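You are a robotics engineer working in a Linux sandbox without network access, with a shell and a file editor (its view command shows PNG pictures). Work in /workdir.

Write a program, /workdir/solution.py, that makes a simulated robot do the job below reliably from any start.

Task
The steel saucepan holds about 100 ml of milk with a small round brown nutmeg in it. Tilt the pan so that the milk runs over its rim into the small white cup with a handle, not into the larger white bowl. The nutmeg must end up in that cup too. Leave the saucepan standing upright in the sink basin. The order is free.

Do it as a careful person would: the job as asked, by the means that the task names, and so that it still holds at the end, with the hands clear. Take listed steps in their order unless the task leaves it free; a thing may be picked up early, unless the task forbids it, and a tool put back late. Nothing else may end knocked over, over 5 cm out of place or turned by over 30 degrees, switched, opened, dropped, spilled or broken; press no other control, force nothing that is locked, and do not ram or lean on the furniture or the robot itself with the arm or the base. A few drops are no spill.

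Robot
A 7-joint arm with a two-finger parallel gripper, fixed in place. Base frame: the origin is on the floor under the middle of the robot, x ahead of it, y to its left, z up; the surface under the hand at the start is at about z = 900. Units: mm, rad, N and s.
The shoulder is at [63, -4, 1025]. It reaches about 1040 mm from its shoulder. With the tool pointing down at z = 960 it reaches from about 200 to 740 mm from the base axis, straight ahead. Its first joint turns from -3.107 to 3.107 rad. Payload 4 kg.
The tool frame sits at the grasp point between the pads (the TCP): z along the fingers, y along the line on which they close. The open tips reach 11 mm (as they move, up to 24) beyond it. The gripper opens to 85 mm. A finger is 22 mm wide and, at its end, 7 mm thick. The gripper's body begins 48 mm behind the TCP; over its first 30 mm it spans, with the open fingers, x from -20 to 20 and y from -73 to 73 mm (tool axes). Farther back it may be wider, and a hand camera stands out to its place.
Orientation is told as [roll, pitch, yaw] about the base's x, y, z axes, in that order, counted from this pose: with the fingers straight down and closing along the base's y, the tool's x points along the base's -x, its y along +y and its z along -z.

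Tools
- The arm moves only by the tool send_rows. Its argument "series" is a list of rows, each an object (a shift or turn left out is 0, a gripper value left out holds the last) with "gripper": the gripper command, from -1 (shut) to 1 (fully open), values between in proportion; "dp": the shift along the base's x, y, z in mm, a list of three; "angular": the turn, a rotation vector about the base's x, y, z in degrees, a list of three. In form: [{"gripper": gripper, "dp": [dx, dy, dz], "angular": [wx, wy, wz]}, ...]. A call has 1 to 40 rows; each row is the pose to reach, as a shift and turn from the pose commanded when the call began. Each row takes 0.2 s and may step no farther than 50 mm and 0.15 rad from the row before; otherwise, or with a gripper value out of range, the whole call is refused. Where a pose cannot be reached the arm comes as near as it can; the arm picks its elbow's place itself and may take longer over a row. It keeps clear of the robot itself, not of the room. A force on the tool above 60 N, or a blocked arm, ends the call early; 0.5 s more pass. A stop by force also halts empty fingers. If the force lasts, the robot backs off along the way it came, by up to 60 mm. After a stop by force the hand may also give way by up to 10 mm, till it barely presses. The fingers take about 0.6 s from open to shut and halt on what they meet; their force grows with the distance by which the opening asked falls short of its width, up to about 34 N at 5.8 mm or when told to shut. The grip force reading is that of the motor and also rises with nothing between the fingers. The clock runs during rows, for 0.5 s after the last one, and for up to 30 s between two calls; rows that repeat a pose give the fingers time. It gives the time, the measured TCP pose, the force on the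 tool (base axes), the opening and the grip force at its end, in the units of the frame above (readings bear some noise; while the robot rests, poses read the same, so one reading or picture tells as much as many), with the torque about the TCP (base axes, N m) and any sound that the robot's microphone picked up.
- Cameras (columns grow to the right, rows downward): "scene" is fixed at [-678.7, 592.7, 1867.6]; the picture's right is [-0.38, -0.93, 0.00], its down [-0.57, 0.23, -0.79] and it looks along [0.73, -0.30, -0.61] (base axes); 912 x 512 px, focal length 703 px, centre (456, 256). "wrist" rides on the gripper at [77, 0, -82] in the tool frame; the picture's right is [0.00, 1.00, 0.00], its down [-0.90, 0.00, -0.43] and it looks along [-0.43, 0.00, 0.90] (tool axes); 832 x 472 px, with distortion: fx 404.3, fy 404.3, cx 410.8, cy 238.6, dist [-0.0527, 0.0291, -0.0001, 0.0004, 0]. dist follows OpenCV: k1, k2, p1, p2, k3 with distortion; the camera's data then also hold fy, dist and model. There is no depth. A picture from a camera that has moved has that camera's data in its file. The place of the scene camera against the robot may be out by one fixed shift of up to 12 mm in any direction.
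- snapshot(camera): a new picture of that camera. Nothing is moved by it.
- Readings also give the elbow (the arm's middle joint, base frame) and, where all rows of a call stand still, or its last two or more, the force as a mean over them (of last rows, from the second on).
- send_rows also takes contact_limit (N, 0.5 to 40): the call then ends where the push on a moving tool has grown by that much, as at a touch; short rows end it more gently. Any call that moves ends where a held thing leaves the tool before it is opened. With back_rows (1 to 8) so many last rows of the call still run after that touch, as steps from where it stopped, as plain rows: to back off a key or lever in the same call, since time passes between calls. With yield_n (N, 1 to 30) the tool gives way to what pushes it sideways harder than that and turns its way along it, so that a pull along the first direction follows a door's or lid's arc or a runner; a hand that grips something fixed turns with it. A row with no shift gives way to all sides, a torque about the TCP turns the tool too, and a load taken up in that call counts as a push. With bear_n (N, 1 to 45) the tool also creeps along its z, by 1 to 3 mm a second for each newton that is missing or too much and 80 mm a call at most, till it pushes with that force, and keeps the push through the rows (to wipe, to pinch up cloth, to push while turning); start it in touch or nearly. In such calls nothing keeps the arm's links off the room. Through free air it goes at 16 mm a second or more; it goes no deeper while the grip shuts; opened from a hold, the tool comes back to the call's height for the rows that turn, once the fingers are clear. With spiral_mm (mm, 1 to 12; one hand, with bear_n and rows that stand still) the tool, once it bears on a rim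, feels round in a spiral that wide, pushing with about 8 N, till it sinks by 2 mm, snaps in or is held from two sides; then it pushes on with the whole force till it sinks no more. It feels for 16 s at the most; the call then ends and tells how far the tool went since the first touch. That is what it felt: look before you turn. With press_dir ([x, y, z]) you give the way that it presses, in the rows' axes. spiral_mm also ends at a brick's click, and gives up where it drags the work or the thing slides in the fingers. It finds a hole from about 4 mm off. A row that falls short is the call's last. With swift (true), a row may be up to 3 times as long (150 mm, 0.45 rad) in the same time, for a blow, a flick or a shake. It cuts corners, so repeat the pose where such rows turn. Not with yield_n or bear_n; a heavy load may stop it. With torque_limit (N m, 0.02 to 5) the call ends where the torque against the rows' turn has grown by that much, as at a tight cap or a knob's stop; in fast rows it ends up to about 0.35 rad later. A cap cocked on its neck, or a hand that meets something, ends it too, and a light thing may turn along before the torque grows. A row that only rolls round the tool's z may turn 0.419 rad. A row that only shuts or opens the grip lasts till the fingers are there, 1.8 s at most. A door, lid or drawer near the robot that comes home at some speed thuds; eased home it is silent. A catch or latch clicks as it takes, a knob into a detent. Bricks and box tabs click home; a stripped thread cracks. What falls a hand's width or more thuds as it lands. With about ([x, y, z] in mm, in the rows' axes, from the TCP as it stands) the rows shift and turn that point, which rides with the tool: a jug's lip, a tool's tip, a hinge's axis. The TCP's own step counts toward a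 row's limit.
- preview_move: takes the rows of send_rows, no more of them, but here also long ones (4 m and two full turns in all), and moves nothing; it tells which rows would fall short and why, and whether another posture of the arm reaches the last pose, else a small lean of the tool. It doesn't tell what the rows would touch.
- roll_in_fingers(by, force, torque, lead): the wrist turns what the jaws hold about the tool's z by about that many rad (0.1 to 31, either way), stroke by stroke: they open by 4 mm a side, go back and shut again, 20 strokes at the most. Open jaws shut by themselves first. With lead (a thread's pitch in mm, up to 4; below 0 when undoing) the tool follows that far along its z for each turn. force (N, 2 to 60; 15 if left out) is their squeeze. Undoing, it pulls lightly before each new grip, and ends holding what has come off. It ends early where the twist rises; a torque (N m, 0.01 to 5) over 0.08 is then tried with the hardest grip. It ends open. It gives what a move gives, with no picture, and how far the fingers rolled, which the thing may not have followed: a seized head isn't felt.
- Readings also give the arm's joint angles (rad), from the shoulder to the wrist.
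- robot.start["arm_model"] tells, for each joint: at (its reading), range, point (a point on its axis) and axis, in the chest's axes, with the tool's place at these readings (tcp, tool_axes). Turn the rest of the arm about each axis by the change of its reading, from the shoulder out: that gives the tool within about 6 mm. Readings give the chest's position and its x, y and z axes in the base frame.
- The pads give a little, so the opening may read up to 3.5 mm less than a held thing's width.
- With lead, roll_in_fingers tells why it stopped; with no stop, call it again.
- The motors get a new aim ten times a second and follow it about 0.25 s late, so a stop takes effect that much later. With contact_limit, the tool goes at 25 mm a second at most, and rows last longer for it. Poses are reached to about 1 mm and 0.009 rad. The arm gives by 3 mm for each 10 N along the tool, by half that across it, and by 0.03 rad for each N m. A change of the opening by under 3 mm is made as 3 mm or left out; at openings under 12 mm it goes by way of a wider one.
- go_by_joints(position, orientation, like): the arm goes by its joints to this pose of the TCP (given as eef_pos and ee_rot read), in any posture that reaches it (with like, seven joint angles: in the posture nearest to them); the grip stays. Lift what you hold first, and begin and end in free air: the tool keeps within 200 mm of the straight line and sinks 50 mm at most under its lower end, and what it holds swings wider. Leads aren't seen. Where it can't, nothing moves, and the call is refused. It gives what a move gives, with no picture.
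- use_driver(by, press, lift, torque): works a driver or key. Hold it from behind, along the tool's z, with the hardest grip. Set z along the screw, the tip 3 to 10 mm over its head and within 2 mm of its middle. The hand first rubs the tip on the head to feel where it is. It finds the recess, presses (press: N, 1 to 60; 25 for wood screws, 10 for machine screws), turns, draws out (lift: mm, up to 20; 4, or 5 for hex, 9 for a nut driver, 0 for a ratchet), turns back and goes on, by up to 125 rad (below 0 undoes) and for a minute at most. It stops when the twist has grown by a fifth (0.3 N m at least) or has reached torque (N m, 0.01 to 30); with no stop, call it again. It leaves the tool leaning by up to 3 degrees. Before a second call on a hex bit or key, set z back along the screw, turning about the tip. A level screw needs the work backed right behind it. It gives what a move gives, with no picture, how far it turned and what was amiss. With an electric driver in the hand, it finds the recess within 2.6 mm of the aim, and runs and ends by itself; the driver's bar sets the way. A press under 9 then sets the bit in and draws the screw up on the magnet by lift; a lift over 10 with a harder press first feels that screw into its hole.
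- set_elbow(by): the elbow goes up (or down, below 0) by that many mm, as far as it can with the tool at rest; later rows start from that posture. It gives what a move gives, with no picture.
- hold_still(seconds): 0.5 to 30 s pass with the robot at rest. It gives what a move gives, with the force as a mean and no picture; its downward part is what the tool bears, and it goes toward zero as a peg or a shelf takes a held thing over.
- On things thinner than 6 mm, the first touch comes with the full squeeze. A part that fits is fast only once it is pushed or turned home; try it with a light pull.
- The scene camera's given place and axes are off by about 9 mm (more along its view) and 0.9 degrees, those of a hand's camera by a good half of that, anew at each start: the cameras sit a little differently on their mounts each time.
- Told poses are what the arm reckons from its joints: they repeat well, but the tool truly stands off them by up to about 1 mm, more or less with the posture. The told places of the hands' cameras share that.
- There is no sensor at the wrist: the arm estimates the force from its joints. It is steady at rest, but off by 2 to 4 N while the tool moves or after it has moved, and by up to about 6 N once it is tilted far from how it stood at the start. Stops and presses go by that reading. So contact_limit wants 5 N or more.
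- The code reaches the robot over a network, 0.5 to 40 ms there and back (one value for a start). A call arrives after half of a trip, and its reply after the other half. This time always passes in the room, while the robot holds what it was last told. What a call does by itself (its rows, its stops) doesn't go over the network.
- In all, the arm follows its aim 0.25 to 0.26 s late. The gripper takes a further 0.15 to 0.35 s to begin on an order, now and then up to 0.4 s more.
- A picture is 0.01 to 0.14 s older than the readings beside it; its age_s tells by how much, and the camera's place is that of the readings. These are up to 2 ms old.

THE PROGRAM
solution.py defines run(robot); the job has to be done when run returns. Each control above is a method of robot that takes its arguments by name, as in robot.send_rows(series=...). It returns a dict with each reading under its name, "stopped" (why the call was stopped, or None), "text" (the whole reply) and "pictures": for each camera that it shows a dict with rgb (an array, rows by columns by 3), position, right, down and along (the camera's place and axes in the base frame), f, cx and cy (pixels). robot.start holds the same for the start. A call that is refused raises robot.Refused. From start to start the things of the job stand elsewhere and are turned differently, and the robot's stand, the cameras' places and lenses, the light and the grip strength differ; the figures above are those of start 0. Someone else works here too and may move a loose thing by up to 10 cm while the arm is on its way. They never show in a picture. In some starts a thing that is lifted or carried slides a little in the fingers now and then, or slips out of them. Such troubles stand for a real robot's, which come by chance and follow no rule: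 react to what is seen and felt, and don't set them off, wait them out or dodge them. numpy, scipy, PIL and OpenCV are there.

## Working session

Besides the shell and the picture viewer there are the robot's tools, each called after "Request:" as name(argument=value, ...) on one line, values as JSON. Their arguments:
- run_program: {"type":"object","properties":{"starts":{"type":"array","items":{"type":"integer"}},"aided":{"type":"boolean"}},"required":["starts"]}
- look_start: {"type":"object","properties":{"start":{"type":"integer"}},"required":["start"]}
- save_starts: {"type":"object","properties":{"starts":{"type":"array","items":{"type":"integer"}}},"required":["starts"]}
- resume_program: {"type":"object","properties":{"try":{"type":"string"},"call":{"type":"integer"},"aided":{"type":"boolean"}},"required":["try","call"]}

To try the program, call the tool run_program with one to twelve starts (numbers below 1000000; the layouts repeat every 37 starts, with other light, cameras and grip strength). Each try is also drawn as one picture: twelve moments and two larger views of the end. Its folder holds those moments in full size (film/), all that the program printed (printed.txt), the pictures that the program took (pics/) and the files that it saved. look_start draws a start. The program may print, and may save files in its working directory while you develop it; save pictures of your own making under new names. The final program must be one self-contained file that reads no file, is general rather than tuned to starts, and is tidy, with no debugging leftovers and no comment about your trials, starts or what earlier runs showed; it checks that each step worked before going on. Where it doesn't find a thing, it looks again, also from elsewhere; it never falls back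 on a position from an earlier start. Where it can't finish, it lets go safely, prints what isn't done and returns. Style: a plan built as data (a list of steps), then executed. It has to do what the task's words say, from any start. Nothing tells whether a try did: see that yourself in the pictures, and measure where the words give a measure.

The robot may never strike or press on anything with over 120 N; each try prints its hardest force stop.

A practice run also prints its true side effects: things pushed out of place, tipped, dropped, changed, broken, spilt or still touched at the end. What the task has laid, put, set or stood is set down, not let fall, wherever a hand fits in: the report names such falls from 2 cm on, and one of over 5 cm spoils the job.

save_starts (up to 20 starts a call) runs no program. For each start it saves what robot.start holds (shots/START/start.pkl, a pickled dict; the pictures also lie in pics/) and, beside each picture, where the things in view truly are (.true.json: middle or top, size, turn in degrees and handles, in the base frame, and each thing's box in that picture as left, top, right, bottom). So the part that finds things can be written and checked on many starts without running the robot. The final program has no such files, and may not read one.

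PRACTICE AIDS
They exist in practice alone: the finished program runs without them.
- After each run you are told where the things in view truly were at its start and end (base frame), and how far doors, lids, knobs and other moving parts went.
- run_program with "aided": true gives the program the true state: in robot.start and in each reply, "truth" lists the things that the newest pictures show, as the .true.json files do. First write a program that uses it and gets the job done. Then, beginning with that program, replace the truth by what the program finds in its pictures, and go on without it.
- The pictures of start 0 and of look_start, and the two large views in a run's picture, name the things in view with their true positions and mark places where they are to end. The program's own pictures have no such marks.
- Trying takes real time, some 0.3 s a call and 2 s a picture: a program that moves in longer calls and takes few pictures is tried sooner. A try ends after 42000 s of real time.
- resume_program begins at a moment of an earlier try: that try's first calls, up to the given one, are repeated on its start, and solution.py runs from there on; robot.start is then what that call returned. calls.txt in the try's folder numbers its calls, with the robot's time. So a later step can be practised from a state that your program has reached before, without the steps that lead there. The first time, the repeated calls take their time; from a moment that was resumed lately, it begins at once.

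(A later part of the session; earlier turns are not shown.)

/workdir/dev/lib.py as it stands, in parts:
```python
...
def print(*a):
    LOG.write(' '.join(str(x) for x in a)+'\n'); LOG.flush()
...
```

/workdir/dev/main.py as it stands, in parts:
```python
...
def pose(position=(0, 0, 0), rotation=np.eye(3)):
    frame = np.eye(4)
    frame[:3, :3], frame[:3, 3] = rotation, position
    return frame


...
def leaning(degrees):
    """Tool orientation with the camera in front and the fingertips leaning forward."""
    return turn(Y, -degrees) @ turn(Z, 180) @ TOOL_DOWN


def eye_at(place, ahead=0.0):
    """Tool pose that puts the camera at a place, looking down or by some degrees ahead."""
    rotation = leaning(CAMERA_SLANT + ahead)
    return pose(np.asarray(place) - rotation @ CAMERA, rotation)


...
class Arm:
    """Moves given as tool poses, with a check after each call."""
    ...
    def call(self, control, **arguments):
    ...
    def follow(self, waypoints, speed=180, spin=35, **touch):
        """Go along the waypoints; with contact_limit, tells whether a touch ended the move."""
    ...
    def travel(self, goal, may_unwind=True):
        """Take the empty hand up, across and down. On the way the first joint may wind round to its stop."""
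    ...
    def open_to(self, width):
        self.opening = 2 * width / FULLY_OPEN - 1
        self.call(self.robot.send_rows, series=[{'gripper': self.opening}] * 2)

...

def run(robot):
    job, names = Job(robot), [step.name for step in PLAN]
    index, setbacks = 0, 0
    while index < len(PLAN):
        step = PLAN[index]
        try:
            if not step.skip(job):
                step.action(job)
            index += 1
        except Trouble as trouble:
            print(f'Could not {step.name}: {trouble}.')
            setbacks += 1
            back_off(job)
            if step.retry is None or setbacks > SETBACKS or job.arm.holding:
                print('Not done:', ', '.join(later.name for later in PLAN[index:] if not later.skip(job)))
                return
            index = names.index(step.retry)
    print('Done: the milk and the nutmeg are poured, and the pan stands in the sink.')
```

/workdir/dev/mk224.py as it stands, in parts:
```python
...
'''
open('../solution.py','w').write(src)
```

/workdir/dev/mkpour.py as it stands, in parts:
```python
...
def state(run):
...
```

View /workdir/m.png

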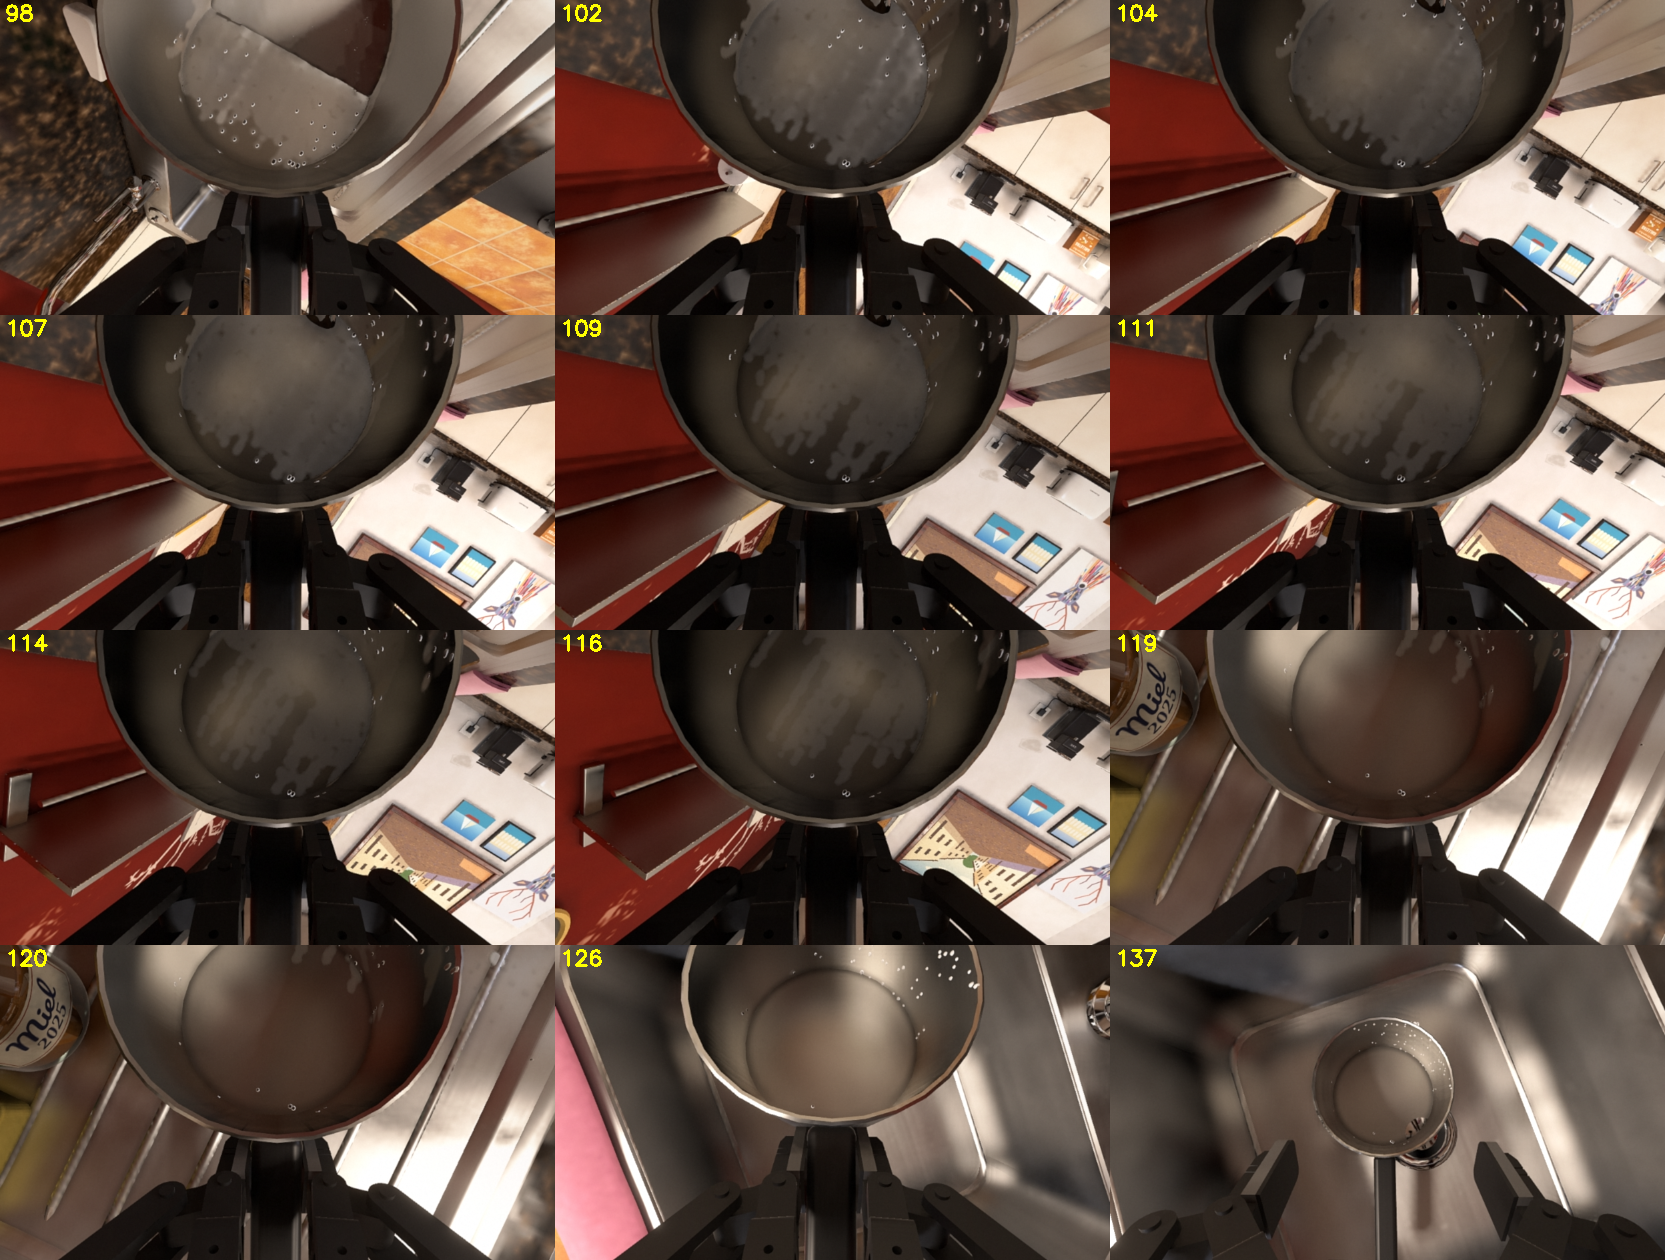

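```bash
cd /workdir; python3 - <<'E'
src=open('dev/main.py').read()
src=src[:src.index('def run(robot):')]
src+='''
def run(robot):
    arm = Arm(robot)
    def report(tag, reply):
        T = {t['name']: t for t in reply['truth']}
        print(tag, T['nutmeg']['centre'] if 'nutmeg' in T else 'not listed', sorted(T))
    report('scene', robot.snapshot(camera='scene'))
    for x, y, z, ahead in [(460,-126,1330,0),(520,-270,1330,0),(400,-280,1330,0),(560,-380,1330,0),(620,-150,1330,0),(660,0,1330,0),(400,-450,1330,0),(330,-200,1330,-10),(300,-50,1330,-20)]:
        try:
            arm.travel(eye_at((x,y,z),ahead))
        except Trouble as t:
            print('trouble', t)
        report((x,y,z), robot.snapshot(camera='wrist'))
    report('scene', robot.snapshot(camera='scene'))
'''
open('solution.py','w').write(src)
E
```

```text
(no output)
```

Request:
resume_program(try="052_start263", call=123, aided=true)

```text
start 263: the program ran to its end; ended at 220 s after 20 calls; force stops 0; side effects: none; picture: runs/066_start263/film.png
truly, at the start (base frame, mm): saucepan middle [350.0, 130.0, 940.0], turned 180.0 degrees; cup middle [476.0, -127.0, 935.0], turned -2.0 degrees; sink bowl inside top [490.0, 490.0, 732.0], turned -90.0 degrees; nutmeg middle [421.0, 130.0, 913.0], turned -90.0 degrees; bowl middle [550.0, -271.0, 949.0], turned -90.0 degrees; soap dispenser pump middle [590.0, -10.0, 1058.0], slid to -0.0 (shut 0.0, open 13.0); glass middle [535.0, -370.0, 964.0], turned -90.0 degrees; glass middle [535.0, -455.0, 964.0], turned -90.0 degrees; soap dispenser middle [590.0, -20.0, 968.0], turned -90.0 degrees; draining tray middle [610.0, -355.0, 917.0], turned -90.0 degrees
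truly, at the end (base frame, mm): saucepan middle [469.0, 485.0, 772.0], turned -108.0 degrees; cup middle [476.0, -127.0, 935.0], turned -2.0 degrees; soap dispenser pump middle [590.0, -10.0, 1058.0], slid to -0.0 (shut 0.0, open 13.0)
truly, parts that move: soap dispenser pump slides from 0 (shut) to 13 (open) mm: -0 at the start, -0 to -0 on the way, -0 at the end; cutlery drawer slides from 0 (shut) to 343 (open) mm: 0 at the start, 0 to 0 on the way, 0 at the end; hob power key slides from 0 (shut) to 2 (open) mm: -0 at the start, -0 to -0 on the way, -0 at the end; hob plus key slides from 0 (shut) to 2 (open) mm: -0 at the start, -0 to -0 on the way, -0 at the end; hob one zone key slides from 0 (shut) to 2 (open) mm: -0 at the start, -0 to -0 on the way, -0 at the end; hob minus key slides from 0 (shut) to 2 (open) mm: -0 at the start, -0 to -0 on the way, -0 at the end
scene not listed ['bowl', 'cup', 'cutlery drawer', 'glass', 'honey jar', 'lid', 'saucepan', 'soap dispenser', 'soap dispenser pump', 'sponge']
(460, -126, 1330) not listed ['bowl', 'cup', 'draining tray', 'glass', 'honey jar', 'lid', 'saucepan', 'sink bowl inside', 'soap dispenser', 'soap dispenser pump']
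(520, -270, 1330) not listed ['bowl', 'cup', 'draining tray', 'glass', 'saucepan', 'soap dispenser', 'soap dispenser pump']
(400, -280, 1330) not listed ['bowl', 'cup', 'draining tray', 'glass', 'hob power key', 'saucepan', 'soap dispenser', 'soap dispenser pump']
(560, -380, 1330) not listed ['bowl', 'cup', 'draining tray', 'glass', 'saucepan', 'soap dispenser pump']
(620, -150, 1330) not listed ['bowl', 'cup', 'draining tray', 'glass', 'honey jar', 'lid', 'saucepan', 'sink bowl inside', 'soap dispenser', 'soap dispenser pump']
(660, 0, 1330) not listed ['bowl', 'cup', 'honey jar', 'lid', 'saucepan', 'sink bowl inside', 'soap dispenser', 'soap dispenser pump', 'sponge']
(400, -450, 1330) not listed ['bowl', 'cup', 'draining tray', 'glass', 'hob minus key', 'hob one zone key', 'hob plus key', 'hob power key', 'saucepan']
(330, -200, 1330) not listed ['bowl', 'cup', 'glass', 'hob power key', 'saucepan', 'soap dispenser pump']
(300, -50, 1330) not listed ['cup', 'saucepan', 'soap dispenser pump']
scene not listed ['cup', 'saucepan', 'soap dispenser pump']
```

```bash
cd /workdir; cp dev/main.py solution.py; md5sum solution.py
```

```text
5c545df240f87f9c1addfabba304e8a5  solution.py
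```

```bash
cd /workdir; ls runs/066_start263/pics; python3 - <<'E'
import cv2,numpy as np,glob
fs=sorted(glob.glob('runs/066_start263/pics/*_wrist.png'))[1:]
print(fs)
ims=[cv2.imread(f) for f in fs]
cv2.imwrite('m.png',np.vstack([np.hstack(ims[i:i+2]) for i in range(0,6,2)]))
cv2.imwrite('m2.png',np.vstack([np.hstack((ims+[ims[0]*0]*3)[i:i+2]) for i in range(6,10,2)]))
E
```

```text
150_wrist.json
150_wrist.png
151_scene.json
151_scene.png
153_wrist.json
153_wrist.png
155_wrist.json
155_wrist.png
157_wrist.json
157_wrist.png
159_wrist.json
159_wrist.png
162_wrist.json
162_wrist.png
164_wrist.json
164_wrist.png
166_wrist.json
166_wrist.png
168_wrist.json
168_wrist.png
170_wrist.json
170_wrist.png
171_scene.json
171_scene.png
['runs/066_start263/pics/153_wrist.png', 'runs/066_start263/pics/155_wrist.png', 'runs/066_start263/pics/157_wrist.png', 'runs/066_start263/pics/159_wrist.png', 'runs/066_start263/pics/162_wrist.png', 'runs/066_start263/pics/164_wrist.png', 'runs/066_start263/pics/166_wrist.png', 'runs/066_start263/pics/168_wrist.png', 'runs/066_start263/pics/170_wrist.png']
```

View /workdir/m.png

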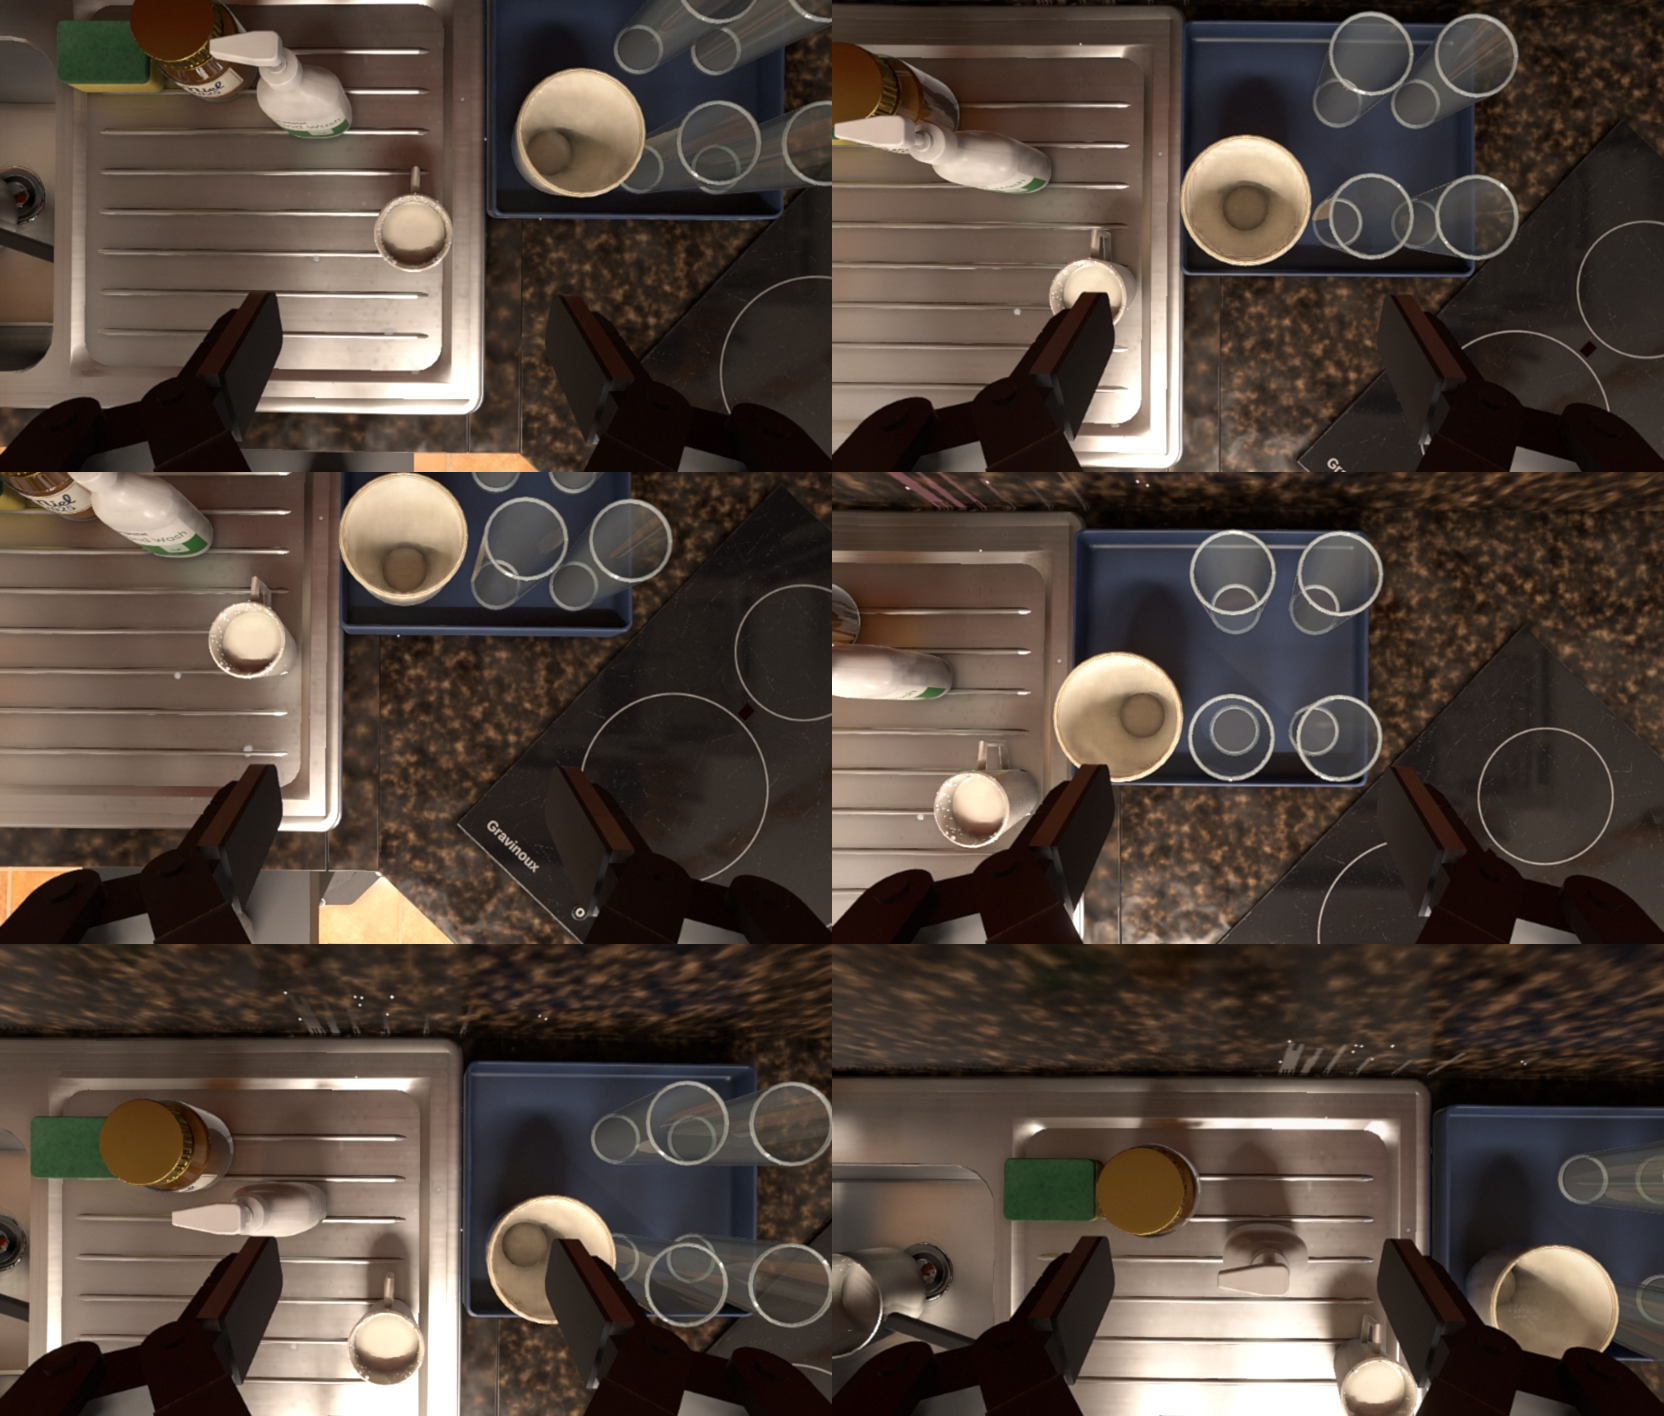

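View /workdir/m2.png

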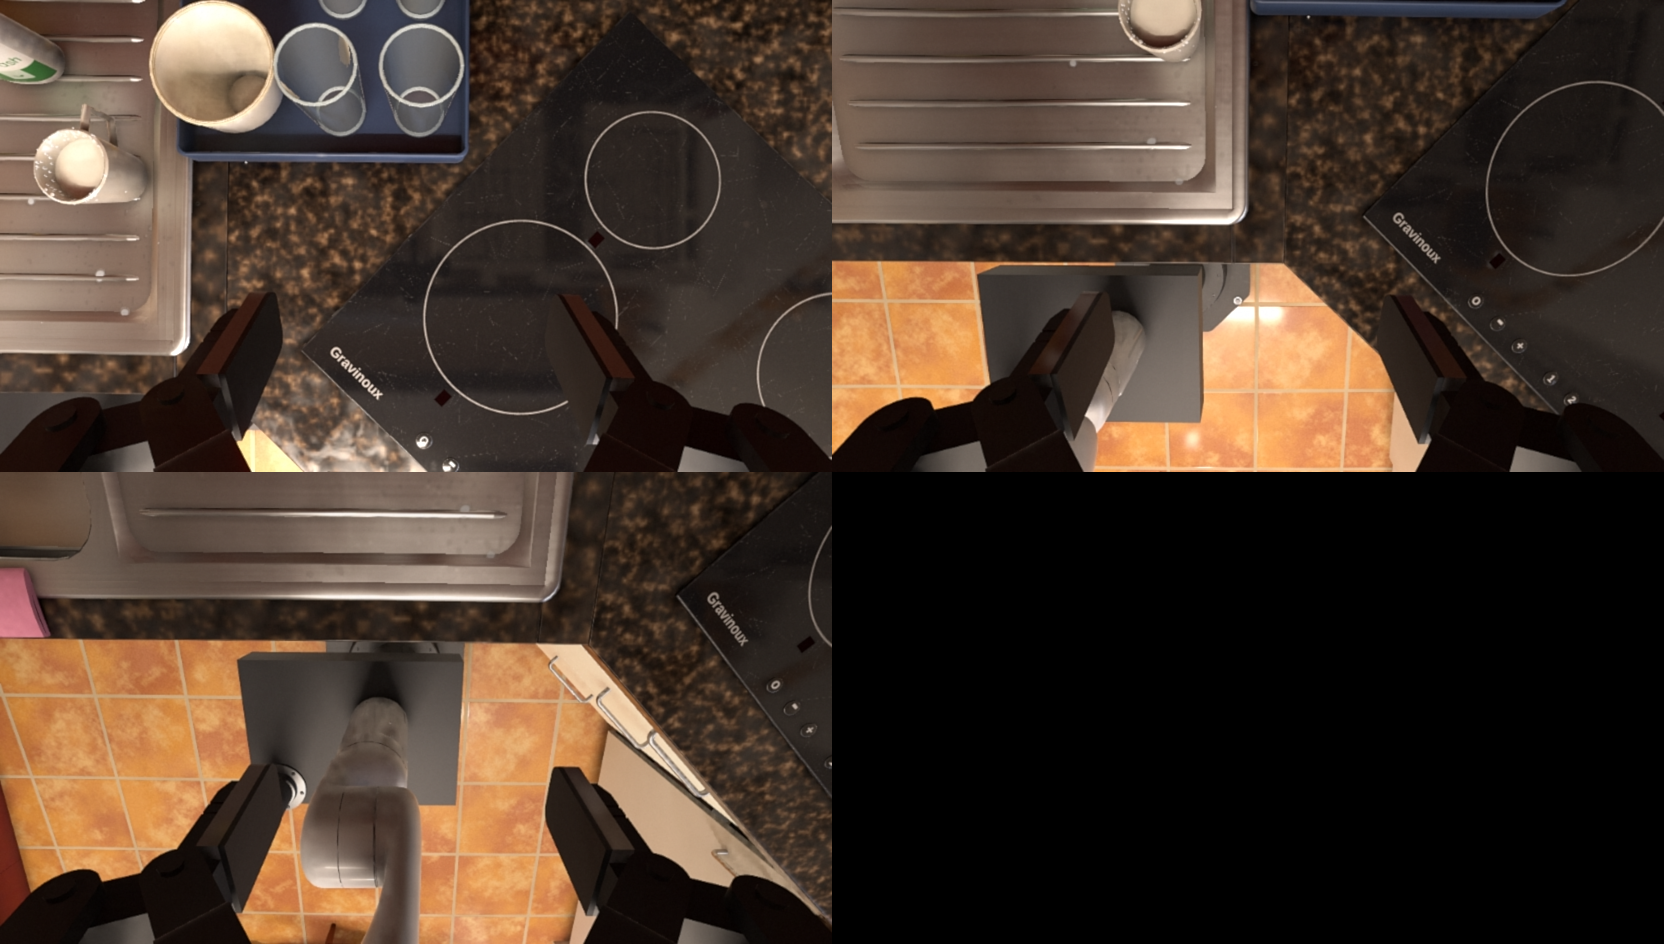

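```bash
cd /workdir; cat > solution.py <<'E'
import time
def run(robot):
    print('START', robot.start['text'][:900])
    print('start truth', [(t['name'], t['centre']) for t in robot.start.get('truth', []) if t['name'] == 'nutmeg'])
    for k in range(6):
        for cam in ('scene', 'wrist'):
            r = robot.snapshot(camera=cam)
            T = {t['name']: t for t in r['truth']}
            print(k, cam, r.get('time'), T['nutmeg']['centre'] if 'nutmeg' in T else 'not listed')
        r = robot.hold_still(seconds=0.5)
        print('   ', [l for l in r['text'].split('\n') if 'sound' in l.lower() or 'heard' in l.lower() or 'thud' in l.lower()])
    print(r['text'])
E
```

```text
(no output)
```

Request:
resume_program(try="052_start263", call=93, aided=true)

```text
start 263: the program ran to its end; ended at 147 s after 18 calls; force stops 0; side effects: saucepan tipped; saucepan is still touched; picture: runs/067_start263/film.png
truly, at the start (base frame, mm): saucepan middle [350.0, 130.0, 940.0], turned 180.0 degrees; cup middle [476.0, -127.0, 935.0], turned -2.0 degrees; sink bowl inside top [490.0, 490.0, 732.0], turned -90.0 degrees; nutmeg middle [421.0, 130.0, 913.0], turned -90.0 degrees; bowl middle [550.0, -271.0, 949.0], turned -90.0 degrees; soap dispenser pump middle [590.0, -10.0, 1058.0], slid to -0.0 (shut 0.0, open 13.0); glass middle [535.0, -370.0, 964.0], turned -90.0 degrees; glass middle [535.0, -455.0, 964.0], turned -90.0 degrees; soap dispenser middle [590.0, -20.0, 968.0], turned -90.0 degrees; draining tray middle [610.0, -355.0, 917.0], turned -90.0 degrees
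truly, at the end (base frame, mm): saucepan middle [428.0, -122.0, 1114.0], turned -152.0 degrees; cup middle [476.0, -127.0, 935.0], turned -2.0 degrees; sink bowl inside top [490.0, 490.0, 732.0], turned -90.0 degrees; soap dispenser pump middle [590.0, -10.0, 1058.0], slid to -0.0 (shut 0.0, open 13.0); bowl middle [550.0, -271.0, 949.0], turned -90.0 degrees; soap dispenser middle [590.0, -20.0, 968.0], turned -90.0 degrees; glass middle [535.0, -370.0, 964.0], turned -90.0 degrees; draining tray middle [610.0, -355.0, 917.0], turned -90.0 degrees; cutlery drawer middle [423.0, -84.0, 767.0], slid to 0.0 (shut 0.0, open 343.0); lid middle [650.0, 90.0, 984.0], turned -90.0 degrees; glass middle [535.0, -455.0, 964.0], turned -90.0 degrees; glass middle [665.0, -370.0, 964.0], turned -90.0 degrees; honey jar middle [650.0, 90.0, 944.0], turned -90.0 degrees; glass middle [665.0, -455.0, 964.0], turned -90.0 degrees
truly, parts that move: soap dispenser pump slides from 0 (shut) to 13 (open) mm: -0 at the start, -0 to -0 on the way, -0 at the end; cutlery drawer slides from 0 (shut) to 343 (open) mm: 0 at the start, 0 to 0 on the way, 0 at the end; tap spout turns from 0 (shut) to 60 (open) degrees: 0 at the start, 0 to 0 on the way, 0 at the end; tap lever turns from 0 (shut) to 40 (open) degrees: 0 at the start, 0 to 0 on the way, 0 at the end; paper roll turns from 0 (shut) to 360 (open) degrees: 0 at the start, 0 to 0 on the way, 0 at the end; hob plus key slides from 0 (shut) to 2 (open) mm: -0 at the start, -0 to -0 on the way, -0 at the end; second drawer slides from 0 (shut) to 343 (open) mm: 0 at the start, 0 to 0 on the way, 0 at the end
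START time: 141.2
eef_pos: [417.2, -147.8, 1116.9]
ee_rot: [-1.675, -1.075, 2.908]
ft_force: [-0.3, 0.3, -5.3]
wrist_torque: [0.27, 0.03, 0.08]
gripper_width: 21.6
grasp_force: 42.1
joint angles: [-1.332, 0.834, -0.487, 1.593, -0.901, 1.845, -0.326]
elbow: [127.0, -302.1, 1310.0]
joints allow a turn about the tool's z of: [2.793, -5.236]
chest position: [0.2, 0.1, 1024.9]
chest axes: [[1.0, 0.0, -0.0001], [0.0, 1.0, 0.0], [0.0001, 0.0, 1.0]]
start truth [('nutmeg', [462.0, -124.0, 910.0])]
0 scene None [462.0, -124.0, 910.0]
0 wrist None not listed
    []
1 scene None not listed
1 wrist None not listed
    []
2 scene None not listed
2 wrist None not listed
    []
3 scene None not listed
3 wrist None not listed
    []
4 scene None not listed
4 wrist None not listed
    []
5 scene None not listed
5 wrist None not listed
    []
time: 147.4
eef_pos: [417.1, -147.6, 1116.9]
ee_rot: [-1.673, -1.075, 2.908]
ft_force: [-0.3, 0.4, -5.3]
mean force: [-0.29, 0.4, -5.26]
wrist_torque: [0.27, 0.02, 0.06]
gripper_width: 21.6
grasp_force: 42.4
joint angles: [-1.332, 0.834, -0.487, 1.593, -0.901, 1.845, -0.326]
elbow: [127.0, -302.1, 1310.0]
chest position: [0.2, 0.1, 1024.9]
chest axes: [[1.0, 0.0, -0.0001], [0.0, 1.0, 0.0], [0.0001, 0.0, 1.0]]
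```

```bash
cd /workdir; cp dev/main.py solution.py; md5sum solution.py
```

```text
5c545df240f87f9c1addfabba304e8a5  solution.py
```

```bash
cd /workdir; md5sum solution.py dev/main.py; for d in runs/05[3-9]_* runs/06[0-4]_*; do echo $d $(cat $d/printed.txt); done; ls runs | tail -4; ls runs/067_start263/pics
```

```text
5c545df240f87f9c1addfabba304e8a5  solution.py
5c545df240f87f9c1addfabba304e8a5  dev/main.py
runs/053_start258 NUTMEG off cup axis 10 z 910.0
runs/054_start259 NUTMEG off cup axis 6 z 911.0
runs/055_start260 NUTMEG off cup axis 11 z 911.0
runs/056_start261 NUTMEG off cup axis 10 z 911.0
runs/057_start262 NUTMEG off cup axis 7 z 910.0
runs/058_start263 NUTMEG not listed
runs/059_start264 NUTMEG off cup axis 3 z 911.0
runs/060_start265 NUTMEG off cup axis 6 z 910.0
runs/061_start266 NUTMEG off cup axis 4 z 911.0
runs/062_start286 NUTMEG off cup axis 14 z 913.0
runs/063_start292 NUTMEG off cup axis 4 z 911.0
runs/064_start293 NUTMEG off cup axis 7 z 910.0
064_start293
065_start263
066_start263
067_start263
115_scene.json
115_scene.png
116_wrist.json
116_wrist.png
118_scene.json
118_scene.png
119_wrist.json
119_wrist.png
121_scene.json
121_scene.png
122_wrist.json
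122_wrist.png
124_scene.json
124_scene.png
125_wrist.json
125_wrist.png
127_scene.json
127_scene.png
128_wrist.json
128_wrist.png
130_scene.json
130_scene.png
131_wrist.json
131_wrist.png
```

```bash
cd /workdir; cat dev/hook.py; cat dev/t15.py
```

```text
# ===== practice logging, not part of the final program =====
import pickle, time as _time
_LOG = open('log.txt', 'w')
def _log(*a):
    _LOG.write(' '.join(str(np.round(x, 2).tolist()) if isinstance(x, (np.ndarray, np.floating, float)) else str(x) for x in a) + '\n'); _LOG.flush()
_S = dict(step='', n=0, T={}, job=None)
def _wrap(owner, name, after):
    f = getattr(owner, name) if owner else globals()[name]
    def g(*a, **k):
        t = _time.process_time(); r = f(*a, **k); after(r, _time.process_time() - t, *a, **k); return r
    setattr(owner, name, g) if owner else globals().__setitem__(name, g)
_call = Arm.call
def _c(self, control, **k):
    try: return _call(self, control, **k)
    finally:
        r = self.state
        _log('  st', r['time'], 'rows%d' % len(k['series']) if 'series' in k else list(k.items())[0], r['eef_pos'], r['ee_rot'], 'F', r['ft_force'], 'w', r['gripper_width'], 'q', r['joint angles'], 'el', r['elbow'], r['stopped'] or '')
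        if 'by' in k: _log('ELBOW', k['by'], r['text'][:160].replace('\n', ' '))
Arm.call = _c
def _look(self):
    shot = self.robot.snapshot(camera='wrist'); tr = shot.get('truth') or []
    pickle.dump(dict(shot['pictures']['wrist'], p=self.tool[:3, 3], R=self.tool[:3, :3], truth=tr, tag=_S['step'], offset=self.camera_offset, width=self.state['gripper_width']), open('snap%02d_%s.pkl' % (_S['n'], _S['step']), 'wb'))
    _log(' look', _S['n'], shot.get('time')); _S['n'] += 1
    for t in tr:
        o = _S['T'].get(t['name'])
        if o and t['name'] not in ('nutmeg', 'glass') and not (t['name'] == 'saucepan' and self.state['gripper_width'] < 30) and 'centre' in t and np.linalg.norm(np.subtract(o['centre'], t['centre'])) > 4:
            _log('MOVED', _S['step'], self.state['time'], t['name'], o['centre'], o.get('yaw'), t['centre'], t.get('yaw'))
        _S['T'][t['name']] = t
    return View(shot['pictures']['wrist'], self.tool, self.camera_offset)
Arm.look = _look
def _oname(o): return 'pan' if o is PAN_RIM else 'cup' if o is CUP_RIM else 'sink' if o is BASIN else 'near'
_locate = locate
def locate(views, outline, guess, reach, rise=0):
    global SEEN
    keep, SEEN = SEEN, -1
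    p = _locate(views, outline, guess, reach, rise); SEEN = keep
    if p is None: _log('LOC', _S['step'], _oname(outline), 'height off'); return None
    s = np.array([v.match(p + outline, SHARP) for v in views])
    _log('LOC', _S['step'], _oname(outline), p.round(1), s, 'ok' if s.min() > SEEN else 'NO')
    return p if s.min() > SEEN else None
_wrap(None, 'pan_at', lambda r, t, v, p: _log('HANDLE', None if r is None else bearing(r[:3, 0])))
_wrap(None, 'is_white', lambda r, t, v, c: _log('WHITE', r, np.median(v.colours(c + ring(CUP_RADIUS - 1.5)), 0), np.median(v.rgb)))
_wrap(None, 'measure_slide', lambda r, t, v, b: _log('SLIDE', _S['step'], None if r is None else r.round(1), None if r is None else held_match(v, r[None], HELD_RIM, SHARP)[0]))
_reaches = Arm.reaches
def _r(self, poses):
    text = self.robot.preview_move(series=self.rows(poses))['text']
    _log('REACH', _S['step'], 'via', poses[8][:3, 3].round(), 'to', poses[-1][:3, 3].round(), text[:200].replace('\n', ' '))
    if 'fall short' in text: print('preview', _S['step'], text[:140])
    return 'fall short' not in text
Arm.reaches = _r
_wrap(None, 'plan_pours', lambda r, t, cup, pan, g, room: _log('POUR', r[0].round(), np.min([margins(p, g, room) for p in pouring_path(cup, *r[0], 0, FULL_TILT, 5)], 0).round(), t))
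def _step(s):
    def act(job):
        _S['step'] = s.action.__name__; _S['job'] = job; t = _time.process_time()
        try: s.action(job)
        except Trouble as e:
            _log('TROUBLE', _S['step'], e); _S['step'] = 'let_go'; raise
        T = _S['T']; cup = T.get('cup')
        err = None if cup is None or job.cup is None else (job.cup - np.array(cup['centre']) + 15.5 * heading(cup['yaw']))[:2].round(1)
        _log('STEP', _S['step'], job.arm.state['time'], 'cpu', _time.process_time() - t, 'offset', job.arm.camera_offset.round(1), 'cuperr', err)
        if _S['step'] == 'map_clutter': np.save('clutter.npy', job.clutter)
    return s._replace(action=act)
PLAN = [_step(s) for s in PLAN]
import pickle,glob,sys,numpy as np,os
for d in sorted(d for a in sys.argv[1:] for d in glob.glob('../runs/'+a)):
    fs=sorted(glob.glob(d+'/snap*check_milk.pkl'))
    if not fs: print(d[8:],'-'); continue
    T={t['name']:t for f in fs for t in pickle.load(open(f,'rb'))['truth']}
    if 'nutmeg' not in T: print(d[8:],'no truth'); continue
    y=np.radians(T['cup']['yaw']); c=np.array(T['cup']['centre'][:2])-15.5*np.array([np.cos(y),np.sin(y)])
    r=np.linalg.norm(T['nutmeg']['centre'][:2]-c)
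    print(d[8:],'in' if r<26 else 'MISS',round(r),end=' | ')
```

```bash
cd /workdir; python3 - <<'E'
src=open('dev/main.py').read()
src=src[:src.index('def run(robot):')]
src+='''
def run(robot):
    arm = Arm(robot)
    def report(tag):
        T = {t['name']: t for t in robot.snapshot(camera='wrist')['truth']}
        print(tag, 'nutmeg', T['nutmeg']['centre'] if 'nutmeg' in T else 'not listed', 'cup', T['cup']['centre'] if 'cup' in T else None, arm.state['gripper_width'])
    try:
        hold = pose((460.5, -126.5, 950), leaning(45))
        arm.travel(pose(150 * Z) @ hold)
        arm.follow([hold @ pose(-80 * Z)], speed=100)
        arm.follow([hold], speed=30)
        report('at cup')
        arm.open_to(60)
        arm.follow([pose(110 * Z) @ hold], speed=50)
        report('lifted')
        arm.follow([pose((400, 100, 1040), leaning(45))], speed=80)
        report('carried')
        for tilt in (30, 50, 60, 70, 80, 90, 100, 112):
            arm.follow([pose((400, 100, 1010), leaning(45 - tilt))], speed=50, spin=15)
            report(tilt)
    except Trouble as t:
        print('trouble', t)
    arm.call(robot.hold_still, seconds=1)
    report('end')
    T = {t['name']: t for t in robot.snapshot(camera='scene')['truth']}
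    print('scene', T['nutmeg']['centre'] if 'nutmeg' in T else 'not listed')
'''
open('solution.py','w').write(src)
E
```

```text
(no output)
```

Request:
resume_program(try="052_start263", call=123, aided=true)

```text
start 263: the program ran to its end; ended at 232 s after 27 calls; force stops 0; side effects: white cup tipped; spilled 104 ml or g; white cup was pushed out of place; white cup is still touched; something was spilt; picture: runs/068_start263/film.png
truly, at the start (base frame, mm): saucepan middle [350.0, 130.0, 940.0], turned 180.0 degrees; cup middle [476.0, -127.0, 935.0], turned -2.0 degrees; sink bowl inside top [490.0, 490.0, 732.0], turned -90.0 degrees; nutmeg middle [421.0, 130.0, 913.0], turned -90.0 degrees; bowl middle [550.0, -271.0, 949.0], turned -90.0 degrees; soap dispenser pump middle [590.0, -10.0, 1058.0], slid to -0.0 (shut 0.0, open 13.0); glass middle [535.0, -370.0, 964.0], turned -90.0 degrees; glass middle [535.0, -455.0, 964.0], turned -90.0 degrees; soap dispenser middle [590.0, -20.0, 968.0], turned -90.0 degrees; draining tray middle [610.0, -355.0, 917.0], turned -90.0 degrees
truly, at the end (base frame, mm): saucepan middle [469.0, 485.0, 772.0], turned -108.0 degrees; cup middle [385.0, 99.0, 997.0], turned -173.0 degrees; nutmeg middle [374.0, 104.0, 998.0], turned 126.0 degrees; soap dispenser pump middle [590.0, -10.0, 1058.0], slid to -0.0 (shut 0.0, open 13.0); soap dispenser middle [590.0, -20.0, 968.0], turned -90.0 degrees; lid middle [650.0, 90.0, 984.0], turned -90.0 degrees; honey jar middle [650.0, 90.0, 944.0], turned -90.0 degrees; sponge middle [650.0, 200.0, 916.0]; cutlery drawer middle [423.0, -84.0, 767.0], slid to 0.0 (shut 0.0, open 343.0); bowl middle [550.0, -271.0, 949.0], turned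 -90.0 degrees; second drawer middle [423.0, -84.0, 615.0], slid to 0.0 (shut 0.0, open 343.0)
truly, parts that move: soap dispenser pump slides from 0 (shut) to 13 (open) mm: -0 at the start, -0 to -0 on the way, -0 at the end; cutlery drawer slides from 0 (shut) to 343 (open) mm: 0 at the start, 0 to 0 on the way, 0 at the end; tap spout turns from 0 (shut) to 60 (open) degrees: 0 at the start, 0 to 0 on the way, 0 at the end; tap lever turns from 0 (shut) to 40 (open) degrees: 0 at the start, 0 to 0 on the way, 0 at the end; paper roll turns from 0 (shut) to 360 (open) degrees: 0 at the start, 0 to 0 on the way, 0 at the end; hob plus key slides from 0 (shut) to 2 (open) mm: -0 at the start, -0 to -0 on the way, -0 at the end; second drawer slides from 0 (shut) to 343 (open) mm: 0 at the start, 0 to 0 on the way, 0 at the end; right sink door turns from 0 (shut) to 100 (open) degrees: 0 at the start, 0 to 0 on the way, 0 at the end
at cup nutmeg not listed cup [476.0, -127.0, 935.0] 85.2
lifted nutmeg not listed cup [476.0, -127.0, 1045.0] 68.4
carried nutmeg not listed cup [414.0, 99.0, 1027.0] 68.4
30 nutmeg not listed cup [406.0, 99.0, 991.0] 68.4
50 nutmeg not listed cup [399.0, 100.0, 990.0] 68.4
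60 nutmeg not listed cup [396.0, 99.0, 991.0] 68.4
70 nutmeg [372.0, 103.0, 985.0] cup [392.0, 99.0, 992.0] 68.4
80 nutmeg [370.0, 104.0, 991.0] cup [390.0, 99.0, 994.0] 68.4
90 nutmeg [368.0, 103.0, 996.0] cup [387.0, 99.0, 996.0] 68.4
100 nutmeg [367.0, 103.0, 999.0] cup [385.0, 99.0, 997.0] 68.4
trouble a pose was out of reach
end nutmeg [374.0, 104.0, 998.0] cup [385.0, 99.0, 997.0] 68.4
scene [374.0, 104.0, 998.0]
```

```bash
cd /workdir; cp dev/main.py solution.py; md5sum solution.py
```

```text
5c545df240f87f9c1addfabba304e8a5  solution.py
```

```bash
cd /workdir; md5sum solution.py dev/main.py runs/052_start263/solution.py; python3 -m py_compile solution.py && echo compiles; grep -n -E "truth|open\(|pickle|imwrite|np\.(load|save)|start[0-9]|TODO" solution.py; grep -H . runs/052_start*/printed.txt | cut -c1-190; python3 - <<'E'
import cv2,numpy as np,glob
fs=sorted(glob.glob('runs/068_start263/pics/*_wrist.png'))
sel=[fs[2],fs[6],fs[8],fs[-1]]
print(sel)
ims=[cv2.resize(cv2.imread(f),(624,354)) for f in sel]
cv2.imwrite('m.png',np.vstack([np.hstack(ims[:2]),np.hstack(ims[2:])]))
E
```

```text
5c545df240f87f9c1addfabba304e8a5  solution.py
5c545df240f87f9c1addfabba304e8a5  dev/main.py
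5c545df240f87f9c1addfabba304e8a5  runs/052_start263/solution.py
compiles
runs/052_start258/printed.txt:Done: the milk and the nutmeg are poured, and the pan stands in the sink.
runs/052_start259/printed.txt:Done: the milk and the nutmeg are poured, and the pan stands in the sink.
runs/052_start260/printed.txt:Done: the milk and the nutmeg are poured, and the pan stands in the sink.
runs/052_start261/printed.txt:Could not grip the pan: the robot refused a move (it found no way there; nothing moved).
runs/052_start261/printed.txt:Done: the milk and the nutmeg are poured, and the pan stands in the sink.
runs/052_start262/printed.txt:Done: the milk and the nutmeg are poured, and the pan stands in the sink.
runs/052_start263/printed.txt:Done: the milk and the nutmeg are poured, and the pan stands in the sink.
runs/052_start264/printed.txt:Done: the milk and the nutmeg are poured, and the pan stands in the sink.
runs/052_start265/printed.txt:Done: the milk and the nutmeg are poured, and the pan stands in the sink.
runs/052_start266/printed.txt:Done: the milk and the nutmeg are poured, and the pan stands in the sink.
runs/052_start286/printed.txt:Done: the milk and the nutmeg are poured, and the pan stands in the sink.
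runs/052_start292/printed.txt:Done: the milk and the nutmeg are poured, and the pan stands in the sink.
runs/052_start293/printed.txt:Done: the milk and the nutmeg are poured, and the pan stands in the sink.
['runs/068_start263/pics/157_wrist.png', 'runs/068_start263/pics/166_wrist.png', 'runs/068_start263/pics/170_wrist.png', 'runs/068_start263/pics/178_wrist.png']
```

View /workdir/m.png

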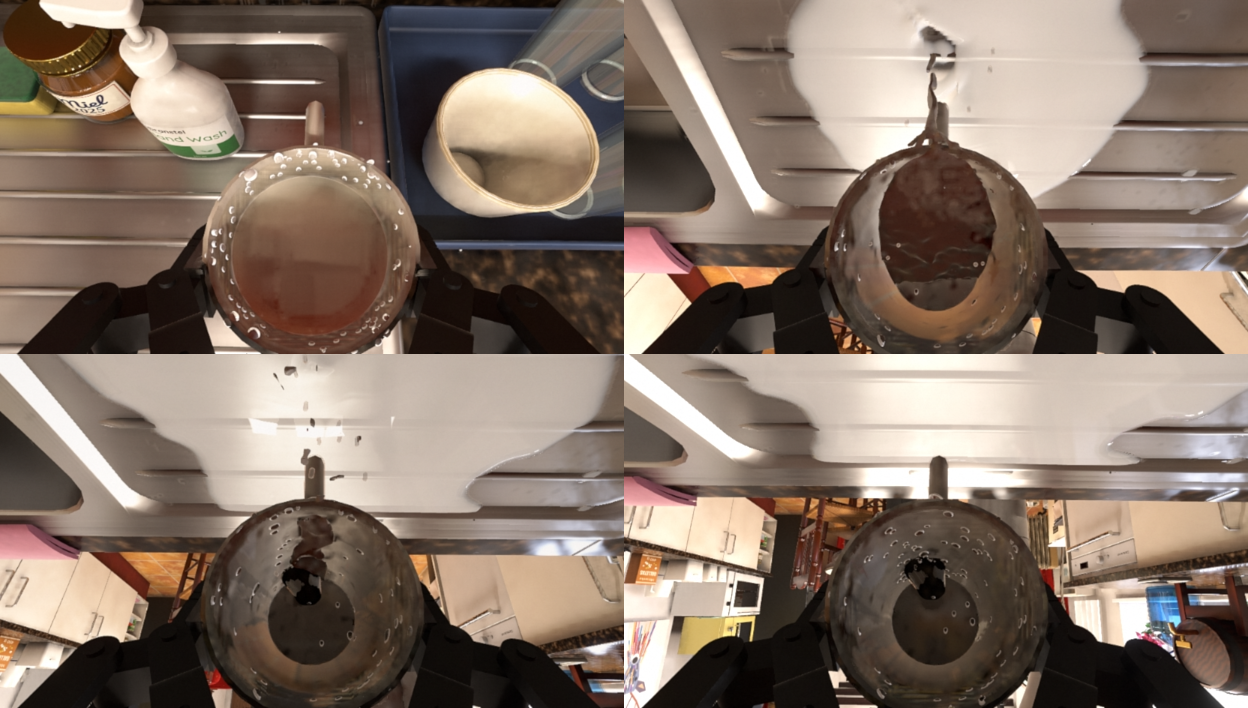

